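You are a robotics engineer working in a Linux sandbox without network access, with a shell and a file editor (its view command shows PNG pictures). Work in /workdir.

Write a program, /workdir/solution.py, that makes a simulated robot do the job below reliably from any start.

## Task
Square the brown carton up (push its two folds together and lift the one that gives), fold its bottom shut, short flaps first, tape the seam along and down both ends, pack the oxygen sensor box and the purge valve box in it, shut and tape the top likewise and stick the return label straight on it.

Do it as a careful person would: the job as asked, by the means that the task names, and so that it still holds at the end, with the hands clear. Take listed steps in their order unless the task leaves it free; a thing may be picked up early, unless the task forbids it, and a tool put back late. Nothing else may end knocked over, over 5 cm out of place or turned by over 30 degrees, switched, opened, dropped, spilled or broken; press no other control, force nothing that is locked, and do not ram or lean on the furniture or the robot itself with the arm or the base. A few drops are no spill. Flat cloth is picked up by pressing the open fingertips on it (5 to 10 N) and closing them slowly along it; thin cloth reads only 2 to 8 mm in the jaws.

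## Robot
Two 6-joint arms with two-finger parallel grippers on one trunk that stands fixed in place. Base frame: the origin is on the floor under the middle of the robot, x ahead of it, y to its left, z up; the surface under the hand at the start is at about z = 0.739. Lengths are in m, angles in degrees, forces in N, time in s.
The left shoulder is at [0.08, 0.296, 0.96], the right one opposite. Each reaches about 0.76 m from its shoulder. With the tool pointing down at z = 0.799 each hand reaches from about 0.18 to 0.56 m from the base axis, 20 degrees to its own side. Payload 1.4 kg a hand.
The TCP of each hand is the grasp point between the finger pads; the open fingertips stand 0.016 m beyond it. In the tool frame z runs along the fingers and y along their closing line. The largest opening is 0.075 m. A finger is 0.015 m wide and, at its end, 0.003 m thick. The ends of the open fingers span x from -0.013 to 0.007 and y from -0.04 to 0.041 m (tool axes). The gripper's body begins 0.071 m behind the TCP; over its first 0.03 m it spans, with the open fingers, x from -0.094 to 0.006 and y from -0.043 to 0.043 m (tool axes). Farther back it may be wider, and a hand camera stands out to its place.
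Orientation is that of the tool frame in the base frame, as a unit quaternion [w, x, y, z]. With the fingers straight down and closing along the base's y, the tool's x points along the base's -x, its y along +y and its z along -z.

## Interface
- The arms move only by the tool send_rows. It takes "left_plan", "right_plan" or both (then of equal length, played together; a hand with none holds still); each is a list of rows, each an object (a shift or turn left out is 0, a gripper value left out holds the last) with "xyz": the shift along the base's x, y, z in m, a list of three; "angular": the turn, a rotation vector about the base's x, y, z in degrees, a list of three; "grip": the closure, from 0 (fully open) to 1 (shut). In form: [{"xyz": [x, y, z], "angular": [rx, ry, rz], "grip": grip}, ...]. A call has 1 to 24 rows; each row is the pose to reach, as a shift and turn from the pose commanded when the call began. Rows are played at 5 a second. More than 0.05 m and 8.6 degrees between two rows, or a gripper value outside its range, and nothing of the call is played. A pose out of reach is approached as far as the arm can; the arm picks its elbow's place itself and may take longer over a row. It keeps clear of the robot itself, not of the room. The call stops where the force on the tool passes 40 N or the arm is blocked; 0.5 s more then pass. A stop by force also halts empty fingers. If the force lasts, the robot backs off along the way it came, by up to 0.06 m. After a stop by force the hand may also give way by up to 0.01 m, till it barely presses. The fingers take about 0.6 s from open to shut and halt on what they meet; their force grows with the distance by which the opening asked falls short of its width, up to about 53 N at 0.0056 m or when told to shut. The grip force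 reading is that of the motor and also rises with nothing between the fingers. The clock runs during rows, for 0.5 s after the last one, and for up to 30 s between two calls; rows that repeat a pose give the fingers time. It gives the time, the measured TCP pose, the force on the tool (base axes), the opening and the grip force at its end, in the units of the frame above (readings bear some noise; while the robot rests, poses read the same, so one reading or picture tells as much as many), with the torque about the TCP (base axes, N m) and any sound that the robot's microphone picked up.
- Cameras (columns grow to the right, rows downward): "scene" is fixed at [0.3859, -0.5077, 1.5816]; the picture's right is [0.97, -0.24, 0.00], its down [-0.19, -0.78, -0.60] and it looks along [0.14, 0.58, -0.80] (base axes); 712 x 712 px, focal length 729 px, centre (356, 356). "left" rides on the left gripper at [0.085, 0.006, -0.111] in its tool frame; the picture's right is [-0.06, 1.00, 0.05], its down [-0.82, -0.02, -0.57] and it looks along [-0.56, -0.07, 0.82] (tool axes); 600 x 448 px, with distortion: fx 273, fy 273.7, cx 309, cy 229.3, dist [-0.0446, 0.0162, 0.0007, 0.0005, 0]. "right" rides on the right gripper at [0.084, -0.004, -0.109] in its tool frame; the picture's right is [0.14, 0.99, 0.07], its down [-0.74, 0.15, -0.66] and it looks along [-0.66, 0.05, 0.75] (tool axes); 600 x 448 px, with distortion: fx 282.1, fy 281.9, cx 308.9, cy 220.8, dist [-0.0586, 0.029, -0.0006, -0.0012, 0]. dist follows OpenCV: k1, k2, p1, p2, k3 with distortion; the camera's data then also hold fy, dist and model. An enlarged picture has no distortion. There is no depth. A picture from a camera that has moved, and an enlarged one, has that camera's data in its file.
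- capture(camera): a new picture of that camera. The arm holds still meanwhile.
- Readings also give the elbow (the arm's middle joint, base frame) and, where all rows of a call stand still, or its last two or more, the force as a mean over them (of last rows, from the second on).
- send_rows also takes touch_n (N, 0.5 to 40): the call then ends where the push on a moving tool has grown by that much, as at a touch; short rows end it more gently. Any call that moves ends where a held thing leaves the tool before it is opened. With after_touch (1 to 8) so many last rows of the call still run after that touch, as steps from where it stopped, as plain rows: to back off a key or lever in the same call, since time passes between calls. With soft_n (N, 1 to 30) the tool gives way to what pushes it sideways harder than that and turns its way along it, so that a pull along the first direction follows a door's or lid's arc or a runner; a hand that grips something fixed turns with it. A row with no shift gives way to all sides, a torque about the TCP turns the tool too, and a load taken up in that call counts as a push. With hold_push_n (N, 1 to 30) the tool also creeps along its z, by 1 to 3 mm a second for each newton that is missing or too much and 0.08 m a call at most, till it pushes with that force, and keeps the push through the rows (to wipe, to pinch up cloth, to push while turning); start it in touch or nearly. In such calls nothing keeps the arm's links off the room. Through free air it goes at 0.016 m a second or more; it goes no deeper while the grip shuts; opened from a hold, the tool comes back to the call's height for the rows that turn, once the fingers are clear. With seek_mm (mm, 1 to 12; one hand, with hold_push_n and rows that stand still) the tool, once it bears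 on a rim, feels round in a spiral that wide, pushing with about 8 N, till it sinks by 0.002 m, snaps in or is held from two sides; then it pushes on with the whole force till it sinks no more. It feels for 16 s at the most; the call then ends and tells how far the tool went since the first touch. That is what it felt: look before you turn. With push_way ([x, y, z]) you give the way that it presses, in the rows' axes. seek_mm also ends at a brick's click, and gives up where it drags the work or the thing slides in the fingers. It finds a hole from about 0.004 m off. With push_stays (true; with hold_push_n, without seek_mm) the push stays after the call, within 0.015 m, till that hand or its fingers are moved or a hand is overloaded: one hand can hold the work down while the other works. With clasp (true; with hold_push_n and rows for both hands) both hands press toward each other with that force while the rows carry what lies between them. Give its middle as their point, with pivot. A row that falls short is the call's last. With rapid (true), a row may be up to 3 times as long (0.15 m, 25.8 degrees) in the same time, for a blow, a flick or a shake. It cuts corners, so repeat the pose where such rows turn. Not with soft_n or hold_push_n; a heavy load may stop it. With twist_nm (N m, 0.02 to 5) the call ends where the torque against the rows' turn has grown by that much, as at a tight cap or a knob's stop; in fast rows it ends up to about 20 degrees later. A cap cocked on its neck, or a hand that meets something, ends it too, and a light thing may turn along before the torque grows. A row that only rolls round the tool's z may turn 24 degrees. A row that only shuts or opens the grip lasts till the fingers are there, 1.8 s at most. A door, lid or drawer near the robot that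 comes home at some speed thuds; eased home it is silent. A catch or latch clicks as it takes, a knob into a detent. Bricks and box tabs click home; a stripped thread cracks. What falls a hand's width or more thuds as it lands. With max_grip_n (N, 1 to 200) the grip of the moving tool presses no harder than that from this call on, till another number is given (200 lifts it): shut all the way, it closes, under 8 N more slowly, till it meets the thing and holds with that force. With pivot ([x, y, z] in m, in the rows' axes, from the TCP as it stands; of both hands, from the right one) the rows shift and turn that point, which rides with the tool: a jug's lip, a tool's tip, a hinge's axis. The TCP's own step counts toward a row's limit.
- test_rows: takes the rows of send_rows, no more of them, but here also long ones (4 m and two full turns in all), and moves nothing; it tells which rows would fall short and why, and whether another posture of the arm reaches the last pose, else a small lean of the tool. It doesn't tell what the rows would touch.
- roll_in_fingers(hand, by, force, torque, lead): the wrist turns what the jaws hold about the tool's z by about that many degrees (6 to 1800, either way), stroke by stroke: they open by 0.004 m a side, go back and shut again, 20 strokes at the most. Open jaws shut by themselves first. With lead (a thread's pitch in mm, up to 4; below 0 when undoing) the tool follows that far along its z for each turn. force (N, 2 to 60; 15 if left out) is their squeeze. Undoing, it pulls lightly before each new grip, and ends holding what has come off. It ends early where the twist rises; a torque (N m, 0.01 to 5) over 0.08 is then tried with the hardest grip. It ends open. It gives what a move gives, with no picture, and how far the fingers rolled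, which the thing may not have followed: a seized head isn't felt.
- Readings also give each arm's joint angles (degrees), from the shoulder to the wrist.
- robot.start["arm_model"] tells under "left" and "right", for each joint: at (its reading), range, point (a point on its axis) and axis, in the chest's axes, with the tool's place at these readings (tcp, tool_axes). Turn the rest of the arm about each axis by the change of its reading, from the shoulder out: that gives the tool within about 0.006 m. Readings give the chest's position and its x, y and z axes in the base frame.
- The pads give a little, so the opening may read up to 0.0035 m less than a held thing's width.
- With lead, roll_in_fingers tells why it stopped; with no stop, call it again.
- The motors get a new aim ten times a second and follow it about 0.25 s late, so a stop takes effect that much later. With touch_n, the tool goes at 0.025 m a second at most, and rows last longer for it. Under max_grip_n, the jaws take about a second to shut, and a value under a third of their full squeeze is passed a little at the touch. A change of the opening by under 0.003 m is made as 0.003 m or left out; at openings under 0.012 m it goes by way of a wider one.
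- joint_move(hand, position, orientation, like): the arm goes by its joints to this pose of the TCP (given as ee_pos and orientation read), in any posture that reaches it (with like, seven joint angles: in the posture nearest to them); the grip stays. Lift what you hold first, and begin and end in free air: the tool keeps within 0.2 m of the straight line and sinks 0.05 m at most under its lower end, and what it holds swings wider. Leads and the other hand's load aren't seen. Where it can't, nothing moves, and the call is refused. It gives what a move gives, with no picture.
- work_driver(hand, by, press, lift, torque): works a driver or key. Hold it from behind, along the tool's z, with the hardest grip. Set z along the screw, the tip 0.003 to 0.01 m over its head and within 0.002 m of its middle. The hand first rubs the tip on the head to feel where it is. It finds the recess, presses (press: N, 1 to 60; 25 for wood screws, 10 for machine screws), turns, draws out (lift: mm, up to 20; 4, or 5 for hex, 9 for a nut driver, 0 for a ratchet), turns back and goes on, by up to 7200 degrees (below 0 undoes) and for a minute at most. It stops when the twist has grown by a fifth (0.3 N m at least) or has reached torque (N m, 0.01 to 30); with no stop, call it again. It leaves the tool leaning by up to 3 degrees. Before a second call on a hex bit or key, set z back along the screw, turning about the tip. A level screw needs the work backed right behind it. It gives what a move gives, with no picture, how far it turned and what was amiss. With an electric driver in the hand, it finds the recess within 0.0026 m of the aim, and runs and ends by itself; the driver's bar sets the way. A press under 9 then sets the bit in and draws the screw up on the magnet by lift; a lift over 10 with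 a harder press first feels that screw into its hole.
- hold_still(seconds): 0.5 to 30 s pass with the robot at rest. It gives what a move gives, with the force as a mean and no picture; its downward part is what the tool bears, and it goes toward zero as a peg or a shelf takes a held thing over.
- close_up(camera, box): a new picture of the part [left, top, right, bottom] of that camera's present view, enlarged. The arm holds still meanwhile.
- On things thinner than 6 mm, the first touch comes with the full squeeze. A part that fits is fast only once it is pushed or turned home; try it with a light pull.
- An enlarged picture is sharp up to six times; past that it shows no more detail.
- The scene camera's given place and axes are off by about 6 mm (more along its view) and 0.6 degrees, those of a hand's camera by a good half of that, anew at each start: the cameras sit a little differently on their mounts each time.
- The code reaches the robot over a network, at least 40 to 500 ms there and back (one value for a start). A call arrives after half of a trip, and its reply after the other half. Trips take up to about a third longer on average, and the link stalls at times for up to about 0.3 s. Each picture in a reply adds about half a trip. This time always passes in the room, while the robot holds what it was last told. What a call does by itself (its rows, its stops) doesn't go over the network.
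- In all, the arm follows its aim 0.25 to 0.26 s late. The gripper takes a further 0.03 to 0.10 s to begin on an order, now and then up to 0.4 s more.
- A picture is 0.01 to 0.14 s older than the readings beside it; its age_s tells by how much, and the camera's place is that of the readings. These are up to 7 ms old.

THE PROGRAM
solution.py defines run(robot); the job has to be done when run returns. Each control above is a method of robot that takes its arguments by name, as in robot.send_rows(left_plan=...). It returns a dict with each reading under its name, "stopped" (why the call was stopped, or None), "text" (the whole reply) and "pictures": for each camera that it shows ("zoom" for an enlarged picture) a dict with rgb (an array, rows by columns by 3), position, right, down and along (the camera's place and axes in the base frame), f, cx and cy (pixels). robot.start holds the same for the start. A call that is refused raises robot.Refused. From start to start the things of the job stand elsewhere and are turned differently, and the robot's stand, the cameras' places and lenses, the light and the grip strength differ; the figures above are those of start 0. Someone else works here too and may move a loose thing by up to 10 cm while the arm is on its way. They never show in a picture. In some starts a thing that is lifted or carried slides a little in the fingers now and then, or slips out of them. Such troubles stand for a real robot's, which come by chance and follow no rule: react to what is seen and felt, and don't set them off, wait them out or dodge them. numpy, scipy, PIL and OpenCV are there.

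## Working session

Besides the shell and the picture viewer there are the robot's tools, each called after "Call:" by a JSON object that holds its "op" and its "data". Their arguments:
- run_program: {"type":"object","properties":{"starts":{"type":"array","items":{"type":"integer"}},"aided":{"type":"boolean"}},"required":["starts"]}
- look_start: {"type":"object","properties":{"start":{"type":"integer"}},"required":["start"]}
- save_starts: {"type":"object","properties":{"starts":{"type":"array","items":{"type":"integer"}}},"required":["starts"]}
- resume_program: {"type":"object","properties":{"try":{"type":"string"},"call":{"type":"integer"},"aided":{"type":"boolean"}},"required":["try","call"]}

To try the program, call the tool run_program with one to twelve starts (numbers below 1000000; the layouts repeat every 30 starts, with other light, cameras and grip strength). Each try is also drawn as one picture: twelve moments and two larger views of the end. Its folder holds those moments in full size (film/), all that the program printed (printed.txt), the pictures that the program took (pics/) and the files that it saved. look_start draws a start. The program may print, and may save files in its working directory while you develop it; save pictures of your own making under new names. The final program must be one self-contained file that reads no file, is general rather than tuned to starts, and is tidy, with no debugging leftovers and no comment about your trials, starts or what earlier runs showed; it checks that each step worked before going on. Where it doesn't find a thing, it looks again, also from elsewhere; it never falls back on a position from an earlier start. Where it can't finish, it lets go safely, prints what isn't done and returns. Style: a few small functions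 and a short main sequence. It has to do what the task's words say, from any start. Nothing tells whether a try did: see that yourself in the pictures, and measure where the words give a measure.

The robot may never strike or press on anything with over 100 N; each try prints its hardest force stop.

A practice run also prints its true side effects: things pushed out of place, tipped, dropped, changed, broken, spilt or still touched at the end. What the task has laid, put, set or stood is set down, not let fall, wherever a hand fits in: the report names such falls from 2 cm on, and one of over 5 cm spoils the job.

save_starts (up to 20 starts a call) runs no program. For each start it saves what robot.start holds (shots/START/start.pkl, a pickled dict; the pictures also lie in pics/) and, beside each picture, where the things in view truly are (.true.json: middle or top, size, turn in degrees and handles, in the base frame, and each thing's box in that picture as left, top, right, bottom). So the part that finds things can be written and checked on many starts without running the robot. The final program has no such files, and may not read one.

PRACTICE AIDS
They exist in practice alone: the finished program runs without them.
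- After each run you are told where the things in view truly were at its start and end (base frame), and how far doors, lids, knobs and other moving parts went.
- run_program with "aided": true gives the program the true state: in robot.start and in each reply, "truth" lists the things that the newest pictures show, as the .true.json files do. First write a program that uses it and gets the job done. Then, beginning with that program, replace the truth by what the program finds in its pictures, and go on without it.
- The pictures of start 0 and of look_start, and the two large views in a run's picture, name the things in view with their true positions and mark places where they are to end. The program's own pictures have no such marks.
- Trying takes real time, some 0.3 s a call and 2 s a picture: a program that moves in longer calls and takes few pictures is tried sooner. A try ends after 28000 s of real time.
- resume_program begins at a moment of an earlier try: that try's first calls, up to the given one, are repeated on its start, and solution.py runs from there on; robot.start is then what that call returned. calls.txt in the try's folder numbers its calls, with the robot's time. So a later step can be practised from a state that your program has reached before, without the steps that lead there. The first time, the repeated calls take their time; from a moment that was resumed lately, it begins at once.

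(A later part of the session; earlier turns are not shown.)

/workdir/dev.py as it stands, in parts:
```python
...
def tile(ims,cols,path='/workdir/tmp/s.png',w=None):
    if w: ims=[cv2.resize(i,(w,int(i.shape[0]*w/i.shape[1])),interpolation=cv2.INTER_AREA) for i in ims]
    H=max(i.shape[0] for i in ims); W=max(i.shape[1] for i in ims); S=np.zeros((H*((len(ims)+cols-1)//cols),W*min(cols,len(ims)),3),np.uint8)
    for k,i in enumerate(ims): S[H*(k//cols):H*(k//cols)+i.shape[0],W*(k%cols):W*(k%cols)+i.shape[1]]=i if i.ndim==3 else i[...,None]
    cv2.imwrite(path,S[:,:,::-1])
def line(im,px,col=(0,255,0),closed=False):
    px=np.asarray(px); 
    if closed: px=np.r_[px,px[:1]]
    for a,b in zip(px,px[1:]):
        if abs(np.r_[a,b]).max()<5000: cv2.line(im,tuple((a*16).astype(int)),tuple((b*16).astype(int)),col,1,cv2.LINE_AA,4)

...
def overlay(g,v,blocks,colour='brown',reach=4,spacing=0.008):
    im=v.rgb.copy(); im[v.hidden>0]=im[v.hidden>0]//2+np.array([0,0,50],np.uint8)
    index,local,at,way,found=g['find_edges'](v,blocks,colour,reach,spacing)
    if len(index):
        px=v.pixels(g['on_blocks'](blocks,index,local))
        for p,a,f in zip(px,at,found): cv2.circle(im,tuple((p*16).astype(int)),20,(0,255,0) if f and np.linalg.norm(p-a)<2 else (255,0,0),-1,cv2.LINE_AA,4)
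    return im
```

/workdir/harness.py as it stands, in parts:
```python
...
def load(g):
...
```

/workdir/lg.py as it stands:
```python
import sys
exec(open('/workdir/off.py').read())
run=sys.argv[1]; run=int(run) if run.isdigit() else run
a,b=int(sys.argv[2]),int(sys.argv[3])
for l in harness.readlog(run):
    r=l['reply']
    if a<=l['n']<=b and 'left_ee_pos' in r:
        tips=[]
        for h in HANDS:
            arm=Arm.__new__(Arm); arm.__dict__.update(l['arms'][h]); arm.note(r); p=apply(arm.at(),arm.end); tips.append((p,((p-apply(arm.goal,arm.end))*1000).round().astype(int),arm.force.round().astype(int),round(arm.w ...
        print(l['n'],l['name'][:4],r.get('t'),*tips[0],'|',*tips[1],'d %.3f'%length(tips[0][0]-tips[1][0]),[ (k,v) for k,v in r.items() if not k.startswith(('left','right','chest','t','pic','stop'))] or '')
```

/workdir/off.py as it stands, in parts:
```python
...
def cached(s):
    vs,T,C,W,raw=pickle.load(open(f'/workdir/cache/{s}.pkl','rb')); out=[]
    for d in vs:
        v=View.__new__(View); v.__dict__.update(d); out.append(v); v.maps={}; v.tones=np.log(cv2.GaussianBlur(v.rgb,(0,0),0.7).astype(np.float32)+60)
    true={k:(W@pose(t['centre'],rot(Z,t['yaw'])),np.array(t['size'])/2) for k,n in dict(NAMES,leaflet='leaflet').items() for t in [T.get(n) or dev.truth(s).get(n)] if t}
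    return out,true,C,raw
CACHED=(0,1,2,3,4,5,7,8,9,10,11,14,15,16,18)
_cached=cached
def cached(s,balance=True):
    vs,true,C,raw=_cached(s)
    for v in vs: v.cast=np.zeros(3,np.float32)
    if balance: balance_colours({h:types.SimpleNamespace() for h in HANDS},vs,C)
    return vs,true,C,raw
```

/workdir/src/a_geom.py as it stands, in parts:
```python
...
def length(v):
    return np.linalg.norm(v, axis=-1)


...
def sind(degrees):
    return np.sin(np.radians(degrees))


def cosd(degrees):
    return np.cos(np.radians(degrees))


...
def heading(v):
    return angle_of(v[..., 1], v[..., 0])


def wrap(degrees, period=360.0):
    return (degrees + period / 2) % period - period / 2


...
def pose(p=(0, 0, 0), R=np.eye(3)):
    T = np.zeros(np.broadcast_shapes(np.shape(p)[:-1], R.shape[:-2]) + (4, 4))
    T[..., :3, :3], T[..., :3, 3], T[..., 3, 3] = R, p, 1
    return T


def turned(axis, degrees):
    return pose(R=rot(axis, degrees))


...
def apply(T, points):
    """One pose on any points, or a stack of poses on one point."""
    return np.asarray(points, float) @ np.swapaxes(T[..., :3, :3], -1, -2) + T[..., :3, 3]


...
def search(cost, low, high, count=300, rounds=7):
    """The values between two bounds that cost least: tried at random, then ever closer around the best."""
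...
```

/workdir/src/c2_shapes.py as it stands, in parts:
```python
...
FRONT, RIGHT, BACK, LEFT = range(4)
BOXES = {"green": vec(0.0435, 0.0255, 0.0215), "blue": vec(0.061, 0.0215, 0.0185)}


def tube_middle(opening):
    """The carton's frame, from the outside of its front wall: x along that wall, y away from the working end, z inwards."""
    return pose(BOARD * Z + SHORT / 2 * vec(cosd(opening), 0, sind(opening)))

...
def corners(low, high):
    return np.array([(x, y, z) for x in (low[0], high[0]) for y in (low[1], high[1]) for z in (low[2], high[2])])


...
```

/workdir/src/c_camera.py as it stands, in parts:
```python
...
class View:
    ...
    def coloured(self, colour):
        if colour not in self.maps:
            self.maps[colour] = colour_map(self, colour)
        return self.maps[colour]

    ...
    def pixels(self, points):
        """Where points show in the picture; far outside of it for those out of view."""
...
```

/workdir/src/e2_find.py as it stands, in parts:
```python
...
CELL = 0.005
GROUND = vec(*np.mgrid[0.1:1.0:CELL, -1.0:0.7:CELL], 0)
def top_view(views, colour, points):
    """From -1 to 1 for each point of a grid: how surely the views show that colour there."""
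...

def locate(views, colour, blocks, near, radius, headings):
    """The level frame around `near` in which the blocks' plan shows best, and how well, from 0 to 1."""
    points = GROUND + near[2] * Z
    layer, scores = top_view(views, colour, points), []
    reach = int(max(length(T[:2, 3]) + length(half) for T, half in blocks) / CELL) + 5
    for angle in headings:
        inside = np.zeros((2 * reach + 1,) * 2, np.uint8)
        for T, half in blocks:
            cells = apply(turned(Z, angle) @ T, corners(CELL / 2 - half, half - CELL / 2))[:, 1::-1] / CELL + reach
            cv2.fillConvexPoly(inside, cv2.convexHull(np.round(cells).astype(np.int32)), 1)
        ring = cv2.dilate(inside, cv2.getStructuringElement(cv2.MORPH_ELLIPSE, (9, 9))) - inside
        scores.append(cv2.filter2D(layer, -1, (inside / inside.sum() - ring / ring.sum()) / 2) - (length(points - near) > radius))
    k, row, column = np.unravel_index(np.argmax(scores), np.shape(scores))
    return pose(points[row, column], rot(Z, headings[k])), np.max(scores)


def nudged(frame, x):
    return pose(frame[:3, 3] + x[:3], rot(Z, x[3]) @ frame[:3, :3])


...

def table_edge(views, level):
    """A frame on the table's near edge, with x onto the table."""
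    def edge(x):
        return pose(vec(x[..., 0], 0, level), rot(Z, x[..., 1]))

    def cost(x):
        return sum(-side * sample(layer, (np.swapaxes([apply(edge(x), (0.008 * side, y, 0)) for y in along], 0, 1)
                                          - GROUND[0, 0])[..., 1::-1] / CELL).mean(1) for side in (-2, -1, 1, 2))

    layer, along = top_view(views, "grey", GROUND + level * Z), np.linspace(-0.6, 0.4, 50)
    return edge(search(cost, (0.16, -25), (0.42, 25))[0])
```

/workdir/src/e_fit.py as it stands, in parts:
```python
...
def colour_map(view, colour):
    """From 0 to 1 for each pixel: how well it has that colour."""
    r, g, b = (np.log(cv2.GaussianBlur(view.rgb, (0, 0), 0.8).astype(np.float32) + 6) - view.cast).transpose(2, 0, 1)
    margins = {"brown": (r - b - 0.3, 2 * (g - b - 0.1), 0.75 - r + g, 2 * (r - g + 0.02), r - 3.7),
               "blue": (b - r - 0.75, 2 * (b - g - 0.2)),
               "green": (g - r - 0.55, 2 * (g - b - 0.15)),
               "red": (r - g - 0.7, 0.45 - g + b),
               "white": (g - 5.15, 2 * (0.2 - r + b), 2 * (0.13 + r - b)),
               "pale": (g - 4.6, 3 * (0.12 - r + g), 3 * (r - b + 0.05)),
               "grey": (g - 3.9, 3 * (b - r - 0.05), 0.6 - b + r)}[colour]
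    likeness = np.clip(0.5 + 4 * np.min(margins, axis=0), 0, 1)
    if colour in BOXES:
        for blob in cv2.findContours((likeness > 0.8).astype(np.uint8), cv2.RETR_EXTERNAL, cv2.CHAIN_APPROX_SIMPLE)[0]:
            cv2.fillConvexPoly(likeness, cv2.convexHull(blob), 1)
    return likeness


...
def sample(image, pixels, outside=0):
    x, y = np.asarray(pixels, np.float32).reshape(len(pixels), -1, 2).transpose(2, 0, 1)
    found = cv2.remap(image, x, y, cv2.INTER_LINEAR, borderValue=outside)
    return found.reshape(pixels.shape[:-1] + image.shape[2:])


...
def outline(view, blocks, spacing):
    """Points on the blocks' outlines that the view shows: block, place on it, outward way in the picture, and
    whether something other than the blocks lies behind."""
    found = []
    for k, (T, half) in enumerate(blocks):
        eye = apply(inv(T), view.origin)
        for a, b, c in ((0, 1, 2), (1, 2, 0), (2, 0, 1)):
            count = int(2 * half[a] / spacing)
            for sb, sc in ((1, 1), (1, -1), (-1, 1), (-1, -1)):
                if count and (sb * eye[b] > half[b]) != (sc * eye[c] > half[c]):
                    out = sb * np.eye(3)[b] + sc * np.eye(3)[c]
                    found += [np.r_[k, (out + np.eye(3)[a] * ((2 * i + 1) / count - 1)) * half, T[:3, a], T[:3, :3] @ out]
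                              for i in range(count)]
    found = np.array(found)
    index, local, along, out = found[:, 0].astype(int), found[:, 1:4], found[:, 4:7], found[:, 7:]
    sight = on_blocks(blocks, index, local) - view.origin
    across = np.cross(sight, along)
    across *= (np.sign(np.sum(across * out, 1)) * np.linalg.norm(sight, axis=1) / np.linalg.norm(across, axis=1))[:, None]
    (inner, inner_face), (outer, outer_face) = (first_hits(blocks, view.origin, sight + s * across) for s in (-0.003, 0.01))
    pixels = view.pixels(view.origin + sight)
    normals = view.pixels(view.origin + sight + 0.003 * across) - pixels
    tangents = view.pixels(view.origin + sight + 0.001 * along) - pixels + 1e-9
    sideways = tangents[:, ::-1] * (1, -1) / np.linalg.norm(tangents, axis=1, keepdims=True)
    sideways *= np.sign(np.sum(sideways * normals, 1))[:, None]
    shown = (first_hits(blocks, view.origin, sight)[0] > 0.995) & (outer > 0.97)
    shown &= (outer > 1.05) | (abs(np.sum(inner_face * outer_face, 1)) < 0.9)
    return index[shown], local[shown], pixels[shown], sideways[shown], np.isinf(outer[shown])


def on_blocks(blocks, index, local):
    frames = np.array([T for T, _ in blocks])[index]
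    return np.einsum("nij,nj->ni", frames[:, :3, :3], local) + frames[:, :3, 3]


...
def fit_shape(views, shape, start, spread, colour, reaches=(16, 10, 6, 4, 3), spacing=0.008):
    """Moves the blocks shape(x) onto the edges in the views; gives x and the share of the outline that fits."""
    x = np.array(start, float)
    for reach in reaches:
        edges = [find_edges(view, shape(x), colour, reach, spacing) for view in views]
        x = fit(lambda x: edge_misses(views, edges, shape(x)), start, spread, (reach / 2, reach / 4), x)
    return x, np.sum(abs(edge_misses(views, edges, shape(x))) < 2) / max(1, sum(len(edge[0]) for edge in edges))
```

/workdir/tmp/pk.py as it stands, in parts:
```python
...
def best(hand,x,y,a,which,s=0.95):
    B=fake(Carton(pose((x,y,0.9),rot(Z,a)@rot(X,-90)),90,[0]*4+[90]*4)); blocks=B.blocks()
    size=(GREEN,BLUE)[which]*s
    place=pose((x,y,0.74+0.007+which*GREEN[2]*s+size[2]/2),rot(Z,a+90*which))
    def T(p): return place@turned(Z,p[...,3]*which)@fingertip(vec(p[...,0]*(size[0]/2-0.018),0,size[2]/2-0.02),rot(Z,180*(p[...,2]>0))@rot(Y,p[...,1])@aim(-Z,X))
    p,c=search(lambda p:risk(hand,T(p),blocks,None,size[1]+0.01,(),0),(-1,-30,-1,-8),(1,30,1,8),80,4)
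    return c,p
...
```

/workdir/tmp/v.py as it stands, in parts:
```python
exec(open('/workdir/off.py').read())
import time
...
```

```bash
cd /workdir && python3 - <<'E'
p='src/e_fit.py'; s=open(p).read()
s=s.replace("np.r_[k, (out + np.eye(3)[a] * ((2 * i + 1) / count - 1)) * half, T","np.r_[k, out + np.eye(3)[a] * ((2 * i + 1) / count - 1), T")
s=s.replace('''    frames = np.array([T for T, _ in blocks])[index]
    return np.einsum("nij,nj->ni", frames[:, :3, :3], local) + frames[:, :3, 3]''','''    frames, halves = (np.array(parts)[index] for parts in zip(*blocks))
    return np.einsum("nij,nj->ni", frames[:, :3, :3], local * halves) + frames[:, :3, 3]''')
open(p,'w').write(s)
E
python3 tmp/v.py
cat > tmp/w.py <<'E'
exec(open('/workdir/off.py').read())
vs,true,C,raw=cached(9); ims=[]
for v in vs:
    p=v.pixels(true['green'][0][:3,3])
    if 0<p[0]<600 and 0<p[1]<448:
        im=dev.overlay(globals(),v,[true['green']],'green'); a,b=np.clip(p,(70,70),(530,378)).astype(int)
        ims.append(np.vstack([im[b-70:b+70,a-70:a+70],np.repeat((255*v.coloured('green'))[b-70:b+70,a-70:a+70,None],3,2).astype(np.uint8)]))
dev.tile(ims,13)
E
python3 tmp/w.py
```

```text
 0 g -0.2  0.8 -0.3 -0.2 s-1.5 0.68 0.95 | b -1.3  0.7  3.9  0.4 s-3.6 0.65 0.96 | G -0.7  1.4 -2.0 -0.1 0.80 | L  0.7 -3.1  3.6  0.0 0.96 1.6s
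 1 g -0.7  0.3 -2.5  0.5 s-2.0 0.69 0.99 | b -1.7  1.3 -2.9  0.6 s-2.8 0.76 0.99 | G -0.0  4.1  4.5  0.1 0.60 | L  1.4 -3.3  0.9  0.4 0.98 1.6s
 2 g -0.7 -1.5  2.0 -0.6 s-2.2 0.60 0.87 | b -0.4  1.3  2.1 -0.2 s-1.4 0.67 0.92 | G -1.6 -3.8 -5.0  0.1 0.77 | L  1.4 -0.3  1.7 -0.5 0.90 1.7s
 3 g -0.3 -0.9 -1.2  0.1 s-1.3 0.65 0.86 | b  0.3  0.5 -2.2  0.7 s-2.3 0.73 0.95 | G -2.8  2.3  2.1 -0.1 0.76 | L  0.2 -0.9  0.9 -0.1 0.96 1.6s
 4 g  0.8 -0.2  2.2  1.2 s-1.8 0.59 0.96 | b -1.2  0.3  0.5  0.7 s-1.1 0.74 0.96 | G -1.3 -0.9  8.3 -0.2 0.75 | L -1.0 -2.1  3.0 -0.6 0.95 1.5s
 5 g  1.5  0.6 -0.7  0.4 s-1.0 0.66 0.97 | b  1.6  1.1 -1.3  0.3 s-2.1 0.76 0.98 | G -1.2  0.9 -0.3  0.0 0.72 | L -0.2 -3.4  3.2  0.3 0.96 1.5s
 7 g  0.6  0.5 -2.6 -0.3 s-1.4 0.64 0.88 | b -0.2 -0.9 -2.6 -0.4 s-2.3 0.60 0.96 | G -1.1 -0.6 -1.8 -0.1 0.39 | L  0.1 -1.5  0.2 -0.0 0.99 1.6s
 8 g -1.0  0.8  1.4  0.4 s-1.8 0.60 0.92 | b  1.5 -0.8  2.0 -0.1 s-2.8 0.57 0.90 | G  0.8  1.2 -0.7  0.0 0.71 | L -0.4 -2.5  1.6 -0.2 0.96 1.7s
 9 g 21.7 -8.8 -3.3 85.1 s-20.5 0.53 0.39 | b  0.3  0.6  1.2 -0.1 s-2.7 0.46 0.89 | G -2.1  2.6 -1.0 -0.2 0.72 | L  1.4 -2.9  2.8 -0.8 0.79 1.7s
10 g  0.5 -0.7 -2.8 -0.3 s-1.2 0.61 0.95 | b  0.4 -0.1 -2.7 -0.0 s-2.3 0.49 0.94 | G -3.0  3.3  0.4 -0.2 0.81 | L -0.6 -1.0 -0.8 -0.3 0.75 1.5s
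11 g -1.6  1.5 -2.1 -0.0 s-1.3 0.65 0.87 | b -0.6 -1.0 -2.3 -0.1 s-2.7 0.68 0.88 | G -1.9  0.8  1.7 -0.2 0.70 | L -0.7 -3.1  0.2 -0.1 0.94 1.5s
14 g  1.0 -1.6  0.2 -0.3 s-1.6 0.59 0.90 | b  1.4 -1.2  1.4  0.2 s-1.9 0.54 0.91 | G -0.7  2.2 -0.5  0.0 0.65 | L  1.4 -1.2  2.3  0.1 0.97 1.5s
15 g  1.4 -0.5 -6.1  0.4 s-1.2 0.68 0.89 | b -0.2 -0.6 -2.0  0.8 s-2.8 0.65 0.79 | G  1.0  3.5  2.2 -0.0 0.43 | L -0.6 -4.6  0.4  0.3 0.94 1.5s
16 g -2.0 -0.1 -1.8  0.6 s-1.1 0.75 0.96 | b  1.0 -0.2 -0.3  0.1 s-1.6 0.72 0.90 | G -0.3  2.2  0.3  0.0 0.78 | L -1.1 -1.4  0.9 -0.4 0.99 1.5s
18 g -1.3 -2.1  3.1  0.4 s-1.7 0.75 0.83 | b -0.7 -1.0 -0.2  1.3 s-2.0 0.75 0.88 | G -1.6  0.9  1.0  0.1 0.79 | L  0.1 -0.9 -0.5  0.1 0.96 1.5s
[ 0.    -1.39  -2.835  0.722  0.17  -1.017 -0.225  2.026] [0.    0.72  0.844 2.929 0.583 0.601 2.845 0.445]
```

View /workdir/tmp/s.png

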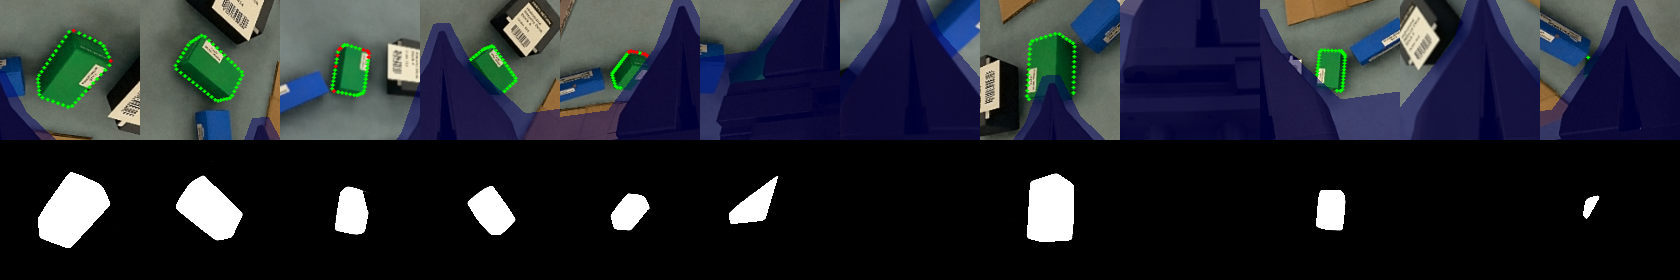

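```bash
cd /workdir && python3 - <<'E'
p='src/e2_find.py'; s=open(p).read()
a=s.index('def locate('); b=s.index('def nudged')
s=s[:a]+'''def locate(views, colour, blocks, near, radius, sectors):
    """For each sector of turns: the frame around `near` in which the blocks' plan shows best. The best comes first."""
    plans = [apply(T, corners(CELL / 2 - half, half - CELL / 2)) @ near[:3, :3].T for T, half in blocks]
    layer = top_view(views, colour, GROUND + (near[2, 3] + plans[0][:, 2].max()) * Z)
    reach, afar = int(length(np.array(plans)).max() / CELL) + 5, length(GROUND[..., :2] - near[:2, 3]) > radius

    def best_place(turn):
        inside = np.zeros((2 * reach + 1,) * 2, np.uint8)
        for plan in plans:
            cells = np.round(apply(turned(Z, turn), plan)[:, 1::-1] / CELL + reach)
            cv2.fillConvexPoly(inside, cv2.convexHull(cells.astype(np.int32)), 1)
        ring = cv2.dilate(inside, cv2.getStructuringElement(cv2.MORPH_ELLIPSE, (9, 9))) - inside
        score = cv2.filter2D(layer, -1, inside / inside.sum() - ring / ring.sum()) - 2 * afar
        return score.max(), turn, GROUND.reshape(-1, 3)[score.argmax()] + near[2, 3] * Z

    found = sorted((max(best_place(turn) for turn in range(sector - 25, sector + 35, 5)) for sector in sectors), reverse=True)
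    return [pose(place, rot(Z, turn) @ near[:3, :3]) for _, turn, place in found]


'''+s[b:]
s=s.replace('''    return pose(frame[:3, 3] + x[:3], rot(Z, x[3]) @ frame[:3, :3])
''','''    return pose(frame[:3, 3] + x[..., :3], rot(Z, x[..., 3]) @ frame[:3, :3])


def looks_of(name, half):
    """The colour by which a thing is known, and its parts that have it."""
    return {"gun": ("red", GUN_RED), "label": ("white", LABEL_WHITE)}.get(name, (name, [(np.eye(4), 0.98 * half)]))


def match_thing(views, name, frame, half):
    """Fits a thing from a rough frame on: the share that fits, the frame and the half sizes."""
    colour, blocks = looks_of(name, half)
    stretch = 0.06 if name in BOXES and len(views) > 8 else 1e-4
    x, share = fit_shape(views, lambda x: [(nudged(frame, x) @ T, (1 + x[4]) * size) for T, size in blocks],
                         np.zeros(5), (0.015, 0.015, 0.002, 10, stretch), colour)
    return share, nudged(frame, x), (1 + x[4]) * half
''')
a=s.index('def table_edge')
s=s[:a]+'''def table_edges(views, level):
    """Frames on the table's near, left and right edge, with x onto the table."""
    layer = top_view(views, "grey", GROUND + level * Z)

    def edge(rough, shift, turn, first, last):
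        def frames(x):
            return rough @ pose(x[..., :1] * X, rot(Z, x[..., 1]))

        def greyness(x, inwards):
            points = np.stack([apply(frames(x), (inwards, y, 0)) for y in np.linspace(first, last, 40)], 1)
            return sample(layer, (points - GROUND[0, 0])[..., 1::-1] / CELL, -0.5).mean(1)

        return frames(search(lambda x: sum(greyness(x, -d) - greyness(x, d) for d in (0.008, 0.016)), (-shift, -turn), (shift, turn))[0])

    near = edge(pose((0.29, 0, level)), 0.15, 25, -0.6, 0.4)
    return [near, edge(near @ pose((0.15, 0.5, 0), rot(Z, -90)), 0.25, 1, -0.13, 0.13),
            edge(near @ pose((0.15, -0.85, 0), rot(Z, 90)), 0.2, 1, -0.13, 0.13)]
'''
open(p,'w').write(s)
p='src/c2_shapes.py'; s=open(p).read()
s=s.replace('''BOXES = {"green": vec(0.0435, 0.0255, 0.0215), "blue": vec(0.061, 0.0215, 0.0185)}
''','''BOXES = {"green": vec(0.0435, 0.0255, 0.0215), "blue": vec(0.061, 0.0215, 0.0185)}
GUN, FEEDER, LABEL = vec(0.154, 0.063, 0.029), vec(0.059, 0.06, 0.0375), vec(0.057, 0.038, 0.0002)
GUN_RED = [(pose((-0.0865, -0.0175, 0)), vec(0.064, 0.0095, 0.0147))] \\
    + [(pose((0.037, 0.01, 0.026), rot(Z, angle)), vec(0.0375, 0.01, 0.0005)) for angle in range(0, 180, 30)]
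LABEL_WHITE = [(pose(-0.0105 * X), vec(0.0485, 0.038, 0.0002))]
''')
open(p,'w').write(s)
p='src/e_fit.py'; s=open(p).read()
s=s.replace("/ max(1, sum(len(edge[0]) for edge in edges))","/ (5 + sum(len(edge[0]) for edge in edges))")
open(p,'w').write(s)
E
cat > tmp/v.py <<'E'
exec(open('/workdir/off.py').read())
import time,warnings; warnings.simplefilter('ignore')
def err(T,t,period=360): d=inv(t)@T; return '%2.0f %2.0f %2.0f %4.1f'%(*(1000*d[:3,3]),wrap(heading(d[:3,0]),period))
LAY={}; ims=[]; res=0.004
for s in CACHED:
    vs,true,C,raw=cached(s); z=C[2,3]; o=[]; t0=time.time(); things={}
    true['label']=(true['label'][0]@turned(Z,90),LABEL)
    for k,h,near,r,sec in (('green',BOXES['green'],(0.45,0.15),0.4,(-60,0,60)),('blue',BOXES['blue'],(0.45,0.15),0.4,(-60,0,60)),('gun',GUN,(0.48,-0.55),0.35,range(0,360,60)),('label',LABEL,(0.6,0.1),0.35,(-30,30))):
        c=locate(vs,*looks_of(k,h),pose((*near,z+(0.075 if k=='label' else h[2]))),r,sec)[:3]
        m=sorted((match_thing(vs,k,T,h) for T in c),key=lambda m:-m[0]); things[k]=m[0][1:]
        o.append('%s %s %.2f %.2f'%(k[:2],err(m[0][1],true[k][0],180 if k in BOXES else 360),m[0][0],m[-1][0]))
    F=locate(vs,'pale',[(pose(0.095*X),vec(0.095,0.21,0))],pose((0.75,-0.15,z)),0.3,(-30,30))[0]; things['leaflet']=(F,vec(0,0.21,0))
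    E=table_edges(vs,z); LAY[s]=(C,things,E)
    print('%2d'%s,' | '.join(o),'%.1fs'%(time.time()-t0))
    gx,gy=np.meshgrid(np.arange(0.95,0.1,-res),np.arange(0.7,-1.0,-res),indexing='ij'); P=vec(gx,gy,z); st=[]
    for v in vs:
        px=v.pixels(P); im=sample(v.rgb,px).astype(float); im[sample(v.hidden,px,1)>0]=np.nan; st.append(im)
    im=np.nan_to_num(np.nanmedian(st,0)).astype(np.uint8); to=lambda p:np.c_[(0.7-p[:,1])/res,(0.95-p[:,0])/res]
    for k,(T,h) in list(things.items())+[(0,(e,vec(0,0.8,0))) for e in E]: dev.line(im,to(apply(T,h*np.array([(1,1,0),(1,-1,0),(-1,-1,0),(-1,1,0)]))),closed=True)
    cv2.putText(im,str(s),(5,25),0,0.9,(255,0,0),2); ims.append(im)
dev.tile(ims,3); pickle.dump(LAY,open('/workdir/cache/lay.pkl','wb'))
E
python3 tmp/v.py
```

```text
 0 gr -0  1 -0 -0.2 0.95 0.31 | bl -1  1  4  0.4 0.95 0.94 | gu -1  1 -2 -0.5 0.78 0.29 | la -1 -1  3  0.0 0.94 0.94 4.2s
 1 gr -1  0 -2  0.5 0.97 0.28 | bl -2  1 -3  0.6 0.97 0.26 | gu -0  4  3  0.5 0.56 0.34 | la -1 -1  1  0.4 0.96 0.28 3.8s
 2 gr -1 -2  2 -0.5 0.86 0.84 | bl -0  1  2 -0.2 0.91 0.09 | gu -1 -4 -4 -0.0 0.75 0.34 | la  2 -1  2 -0.6 0.89 0.88 3.8s
 3 gr -0 -1 -1  0.1 0.85 0.30 | bl  0  0 -2  0.7 0.93 0.93 | gu -3  2  2 -0.3 0.73 0.35 | la  1 -0  1  0.0 0.95 0.95 3.8s
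 4 gr  1 -0  2  1.2 0.94 0.43 | bl -1  0  1  0.7 0.95 0.10 | gu -1  0 -3 -0.6 0.61 0.29 | la  0  1  3 -0.6 0.93 0.93 3.9s
 5 gr  2  1 -1  0.4 0.95 0.31 | bl  2  1 -1  0.3 0.97 0.25 | gu -1  2 -1  0.5 0.70 0.27 | la -1  0  3  0.3 0.95 0.95 3.8s
 7 gr  1  0 -2 -0.3 0.87 0.27 | bl  0 -1 -2 -0.6 0.96 0.95 | gu  0 -2 -3 -0.7 0.39 0.24 | la  1 -0  0  0.0 0.97 0.96 3.8s
 8 gr -1  1  1  0.4 0.91 0.31 | bl  2 -1  2 -0.1 0.89 0.18 | gu  0  1 -1  0.0 0.72 0.25 | la -0  0  2  0.2 0.95 0.94 3.8s
 9 gr -1 -0 -0 -0.4 0.92 0.45 | bl  0  1  1 -0.1 0.89 0.26 | gu -2  2 -1 -1.0 0.69 0.37 | la -1 -1  3 -0.8 0.80 0.80 3.7s
10 gr  1 -1 -3 -0.3 0.94 0.48 | bl  0 -0 -3 -0.1 0.93 0.55 | gu -3  3  1 -0.7 0.79 0.34 | la  1  1 -1 -0.2 0.74 0.74 3.8s
11 gr -2  1 -2 -0.1 0.86 0.33 | bl -1 -1 -2 -0.1 0.87 0.86 | gu -3  1  1 -0.2 0.68 0.33 | la -1  1  0 -0.1 0.92 0.92 3.8s
14 gr  1 -2  0 -0.3 0.88 0.37 | bl  1 -1  1  0.2 0.90 0.15 | gu -1  2 -0  0.1 0.63 0.31 | la  1 -1  2  0.1 0.94 0.94 3.8s
15 gr  2 -1 -5  0.5 0.88 0.26 | bl -0 -1 -2  0.7 0.78 0.10 | gu  2  4  3  0.0 0.43 0.22 | la -3  1  0  0.3 0.92 0.92 3.9s
16 gr -2 -0 -2  0.5 0.96 0.24 | bl  1 -0 -0  0.0 0.88 0.12 | gu -0  2 -0  0.2 0.77 0.34 | la  1  1  1 -0.3 0.96 0.96 3.8s
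18 gr -1 -2  3  0.4 0.81 0.29 | bl -1 -2  1  0.5 0.88 0.21 | gu -1  1  1  0.5 0.75 0.34 | la  1 -0 -0  0.1 0.95 0.94 3.6s
```

View /workdir/tmp/s.png

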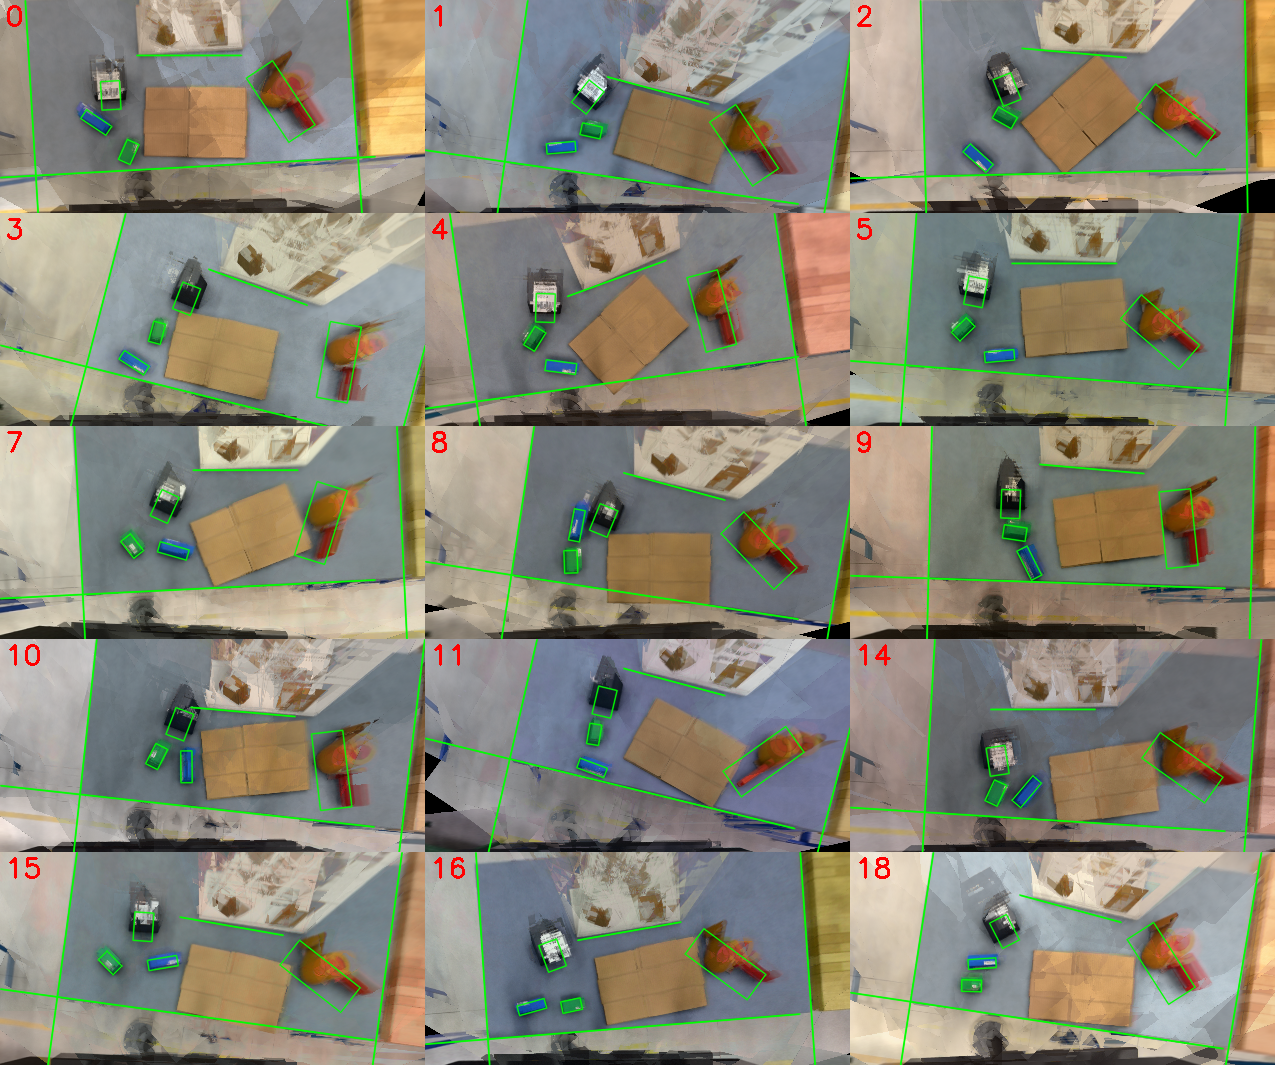

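```bash
cd /workdir && cat > tmp/w.py <<'E'
exec(open('/workdir/off.py').read())
def stat(vs,P):
    c=np.concatenate([(np.log(sample(v.rgb,px)[0].astype(float)+6)-v.cast)[sample(v.hidden,px,1)[0]==0] for v in vs for px in [v.pixels(P)[None]] if length(v.origin-P[0])<0.55]); e=np.exp(c)
    h=cv2.cvtColor(e[None].astype(np.float32),cv2.COLOR_RGB2HSV)[0]; h[:,0]=wrap(h[:,0]-120)+120; h[:,1]*=100
    return ' '.join('%3.0f-%3.0f'%tuple(np.percentile(h[:,k],(20,80))) for k in range(2))
for s in CACHED:
    vs,true,C,raw=cached(s); G=true['gun'][0]; a=np.arange(0,360,10)
    print('%2d'%s,*[stat(vs,P)+' |' for P in (apply(G,vec(np.linspace(-0.14,-0.04,20),-0.0175,0.012)),apply(G,vec(0.037+0.025*cosd(a),0.01+0.025*sind(a),0.026)),apply(G,vec(0.037+0.046*cosd(a),0.01+0.046*sind(a),0.026)),apply(C,vec(np.linspace(0,0.2,20),0.02,0)),*[apply(true[k][0],vec(np.linspace(-0.03,0,9),0.01,0.012)) for k in BOXES])])
E
python3 tmp/w.py
```

```text
 0   2-  3  67- 70 |   0-  2  56- 70 |  30- 34  51- 77 |  33- 34  43- 45 | 136-138  68- 71 | 216-217  76- 80 |
 1   5-  6  70- 78 |   6-  7  78- 81 |  34- 36  79- 85 |  33- 34  42- 46 | 145-146  73- 75 | 218-218  81- 83 |
 2   0-  1  67- 71 |  -0-  2  66- 73 |  29- 33  47- 76 |  33- 34  43- 46 | 142-144  74- 80 | 218-219  81- 83 |
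 3   4-  5  59- 64 |   5-  6  59- 66 |  27- 32  45- 70 |  33- 34  43- 45 | 132-134  61- 68 | 214-215  74- 79 |
 4   8-  9  72- 76 |   7-  9  67- 69 |  31- 35  59- 76 |  33- 34  42- 44 | 138-140  69- 73 | 219-220  76- 80 |
 5   5-  5  70- 74 |   5-  5  75- 77 |  34- 36  77- 83 |  34- 35  43- 45 | 143-145  76- 79 | 218-219  82- 84 |Traceback (most recent call last):
  File "/workdir/tmp/w.py", line 8, in <module>
    print('%2d'%s,*[stat(vs,P)+' |' for P in (apply(G,vec(np.linspace(-0.14,-0.04,20),-0.0175,0.012)),apply(G,vec(0.037+0.025*cosd(a),0.01+0.025*sind(a),0.026)),apply(G,vec(0.037+0.046*cosd(a),0.01+0.046*sind(a),0.026)),apply(C,vec(np.linspace(0,0.2,20),0.02,0)),*[apply(true[k][0],vec(np.linspace(-0.03,0,9),0.01,0.012)) for k in BOXES])])
                    ~~~~^^^^^^
  File "/workdir/tmp/w.py", line 4, in stat
    h=cv2.cvtColor(e[None].astype(np.float32),cv2.COLOR_RGB2HSV)[0]; h[:,0]=wrap(h[:,0]-120)+120; h[:,1]*=100
      ~~~~~~~~~~~~^^^^^^^^^^^^^^^^^^^^^^^^^^^^^^^^^^^^^^^^^^^^^^
cv2.error: OpenCV(4.12.0) /io/opencv/modules/imgproc/src/color.cpp:199: error: (-215:Assertion failed) !_src.empty() in function 'cvtColor'
```

```bash
cd /workdir && sed -i 's/<0.55\]/<0.8]/' tmp/w.py && python3 tmp/w.py | tail -9; cat > tmp/w.py <<'E'
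exec(open('/workdir/off.py').read())
ims=[]
for s in (7,15):
  vs,true,C,raw=cached(s)
  for k,v in enumerate(vs):
    G=true['gun'][0]; p=v.pixels(G[:3,3])
    if -30<p[0]<630 and -30<p[1]<478:
        im=dev.overlay(globals(),v,[(G@T,h) for T,h in GUN_RED],'red'); a,b=np.clip(p,(100,100),(500,348)).astype(int)
        im=im[b-100:b+100,a-100:a+100].copy(); cv2.putText(im,str(k),(5,25),0,0.7,(255,255,0),2); ims.append(im)
dev.tile(ims,8)
E
python3 tmp/w.py
```

```text
 7  11- 12  75- 80 |  12- 12  80- 82 |  37- 39  78- 83 |  33- 34  43- 45 | 138-139  67- 69 | 216-216  76- 79 |
 8   2-  3  66- 74 |   2-  5  67- 76 |  28- 33  58- 79 |  33- 34  42- 44 | 135-141  68- 74 | 216-221  79- 83 |
 9   3-  4  71- 77 |   3-  4  74- 77 |  32- 35  67- 83 |  33- 35  43- 46 | 143-154  75- 78 | 219-225  82- 85 |
10  -1- -0  66- 70 |  -1-  1  65- 70 |  28- 32  60- 72 |  34- 35  42- 46 | 140-141  67- 71 | 216-221  79- 83 |
11   9-  9  76- 79 |   9- 10  72- 79 |  30- 36  57- 82 |  33- 35  43- 45 | 136-139  62- 69 | 215-216  72- 76 |
14   1-  3  64- 73 |   2-  3  73- 75 |  30- 33  62- 80 |  33- 35  42- 46 | 146-149  69- 76 | 220-221  78- 84 |
15   5-  6  70- 74 |   5-  6  69- 75 |  30- 34  67- 79 |  33- 34  43- 44 | 146-149  59- 63 | 222-224  69- 73 |
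16  -0-  1  59- 69 |  -1-  2  65- 70 |  30- 34  62- 75 |  33- 35  42- 45 | 145-149  70- 77 | 219-220  81- 86 |
18  -2- -1  60- 65 |  -2- -1  56- 63 |  30- 31  55- 71 |  33- 34  43- 44 | 135-138  71- 75 | 215-217  78- 81 |
```

View /workdir/tmp/s.png

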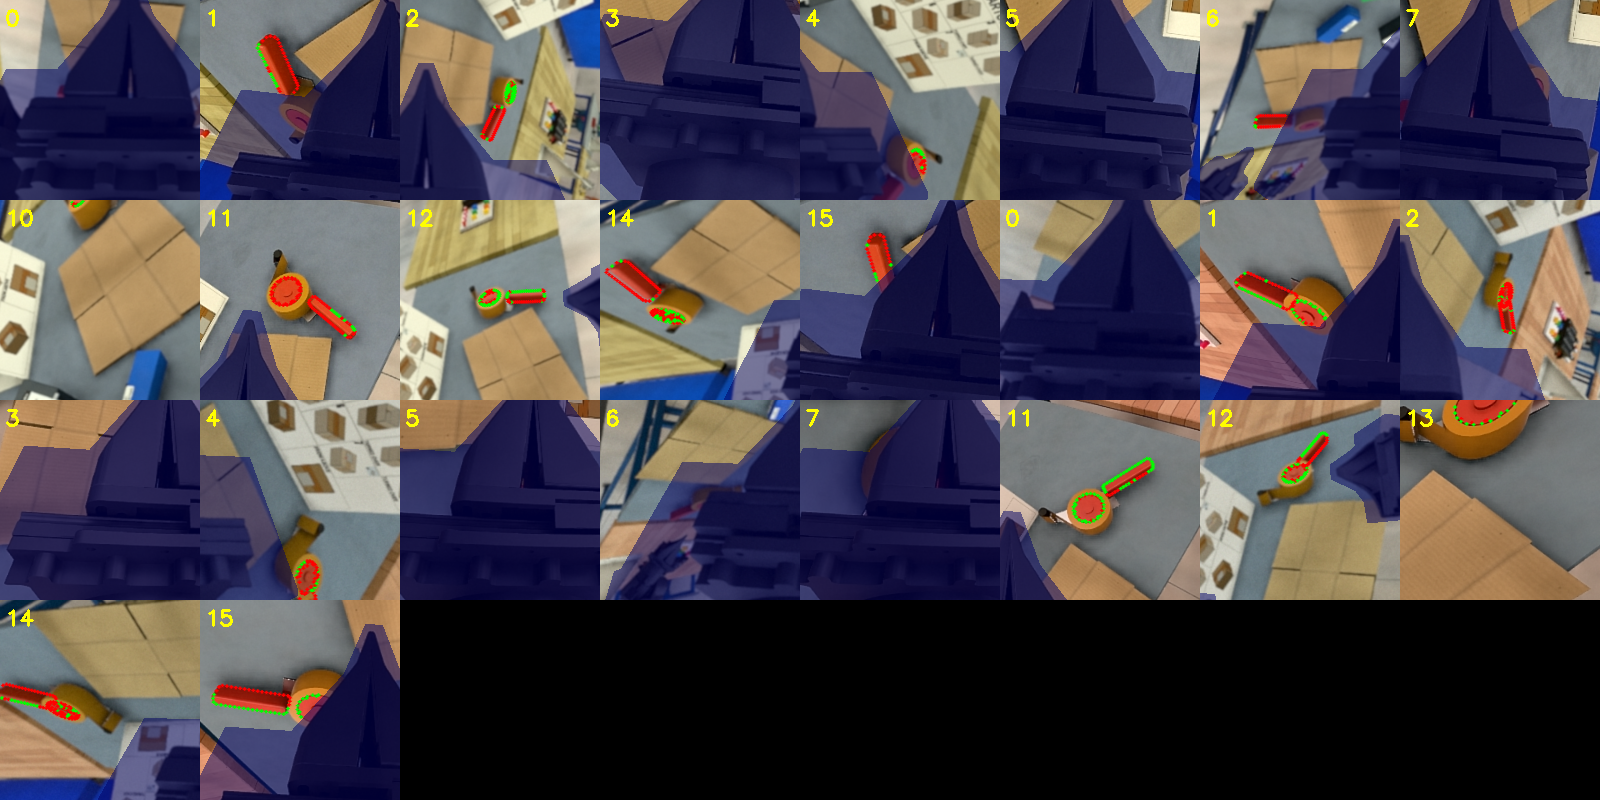

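```bash
cd /workdir && sed -i 's/"red": (r - g - 0.7, 0.45 - g + b),/"red": (r - b - 0.6, r - 2 * g + b),/' src/e_fit.py && sed -i 's/pose(0.095\*X),vec(0.095,0.21,0)/pose(0.03*X),vec(0.03,0.215,0)/' tmp/v.py && python3 tmp/v.py | cut -d'|' -f3 | paste - - - ; python3 - <<'E'
exec(open('/workdir/off.py').read())
LAY=pickle.load(open('/workdir/cache/lay.pkl','rb'))
for s,(C,th,E) in LAY.items():
    t=_cached(s)[1].get('leaflet'); F=th['leaflet'][0]
    print(s,F[:2,3].round(2),heading(F[:3,0]).round(),t and (apply(inv(t[0]),F[:3,3])[:2].round(3),wrap(heading(F[:3,0])-90-heading(t[0][:3,0])).round()),'gun %.2f %.2f %.0f'%(*th['gun'][0][:2,3],heading(th['gun'][0][:3,0])))
E
python3 lg.py 55 74 102 | cut -c1-150 | head -5; grep -l "left the tool\|leaves the tool" runs/*/printed.txt | head; grep -h "STOPPED" runs/*/printed.txt | cut -d']' -f2 | cut -c1-90 | sed 's/[0-9.]\+/N/g' | sort | uniq -c
```

```text
 gu -1  1 -2 -0.5 0.79 0.29 	 gu -1  4  3  0.6 0.73 0.30 	 gu -1 -3 -4  0.1 0.76 0.33 
 gu -3  2  2 -0.3 0.73 0.33 	 gu -1  0 -2 -0.7 0.86 0.32 	 gu -1  2 -1  0.5 0.77 0.28 
 gu -2 -1 -3 -0.4 0.71 0.31 	 gu  0  1 -0  0.1 0.78 0.33 	 gu -2  2 -1 -1.1 0.76 0.35 
 gu -3  3  1 -0.7 0.76 0.34 	 gu -3  0  1 -0.3 0.81 0.42 	 gu -1  2 -0  0.1 0.67 0.32 
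 gu  2  4  4  0.2 0.70 0.34 	 gu -0  2  0  0.1 0.78 0.29 	 gu -1  1  1  0.5 0.77 0.28 
0 [ 0.74 -0.06] 5.0 None gun 0.55 -0.42 34
1 [ 0.58 -0.29] -10.0 (array([ 0.007, -0.099]), np.float64(3.0)) gun 0.37 -0.57 34
2 [ 0.74 -0.28] 0.0 None gun 0.47 -0.60 51
3 [ 0.64 -0.38] -20.0 (array([ 0.   , -0.098]), np.float64(-2.0)) gun 0.36 -0.65 -11
4 [ 0.72 -0.13] 25.0 None gun 0.56 -0.45 14
5 [ 0.75 -0.15] 0.0 None gun 0.48 -0.54 49
7 [ 0.77 -0.3 ] 0.0 None gun 0.56 -0.58 -17
8 [ 0.7  -0.34] -15.0 (array([-0.003, -0.098]), np.float64(-2.0)) gun 0.45 -0.63 44
9 [ 0.78 -0.29] 0.0 None gun 0.54 -0.61 6
10 [ 0.66 -0.34] -5.0 (array([ 0.006, -0.095]), np.float64(-0.0)) gun 0.43 -0.62 7
11 [ 0.76 -0.37] -15.0 None gun 0.46 -0.65 -55
14 [ 0.67 -0.16] 0.0 None gun 0.44 -0.63 55
15 [ 0.64 -0.3 ] -10.0 None gun 0.45 -0.58 52
16 [ 0.64 -0.12] 10.0 (array([ 0.002, -0.095]), np.float64(1.0)) gun 0.50 -0.50 54
18 [ 0.72 -0.24] -10.0 None gun 0.51 -0.54 33
78 send 142.8 [ 0.259 -0.016  0.788] [ 0  0 -1] [ 1 -1  0] 0.0 | [ 0.421 -0.318  0.892] [ 1 -1  0] [ 4 -2 -1] 0.0 d 0.358 
80 send 147.4 [ 0.259 -0.016  0.788] [ 0  1 -1] [ 0 -2 -1] 0.0 | [ 0.516 -0.463  0.818] [-1 -1  0] [-5  4  0] 0.052 d 0.516 
81 send 149.0 [ 0.259 -0.016  0.788] [ 0  1 -1] [ 1 -2 -1] 0.0 | [ 0.516 -0.462  0.75 ] [0 0 2] [2 0 1] 0.052 d 0.516 
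82 send 150.1 [ 0.259 -0.016  0.788] [ 0  1 -1] [ 1 -2 -1] 0.0 | [ 0.516 -0.462  0.749] [-1  0  1] [0 0 1] 0.022 d 0.516 
83 send 151.5 [ 0.259 -0.016  0.788] [ 0  1 -1] [ 1 -2 -1] 0.0 | [ 0.695 -0.384  0.831] [2 0 7] [-1  0 -5] 0.022 d 0.572 
runs/045_start0/printed.txt
runs/046_start0/printed.txt
      1  STOPPED stopped in row N (left hand): the arm was blocked (forearm on something outside);
      1  STOPPED stopped in row N (left hand): the force on the tool changed by as much as was ask
      1  STOPPED stopped in row N (left hand): the force on the tool passed its limit at N N (the
      1  STOPPED stopped in row N (left hand): the held thing left the tool; the commanded pose i
      1  STOPPED stopped in row N (left hand): the held thing left the tool; the commanded pose is
      1  STOPPED stopped in row N (right hand): the force on the tool changed by as much as was a
```

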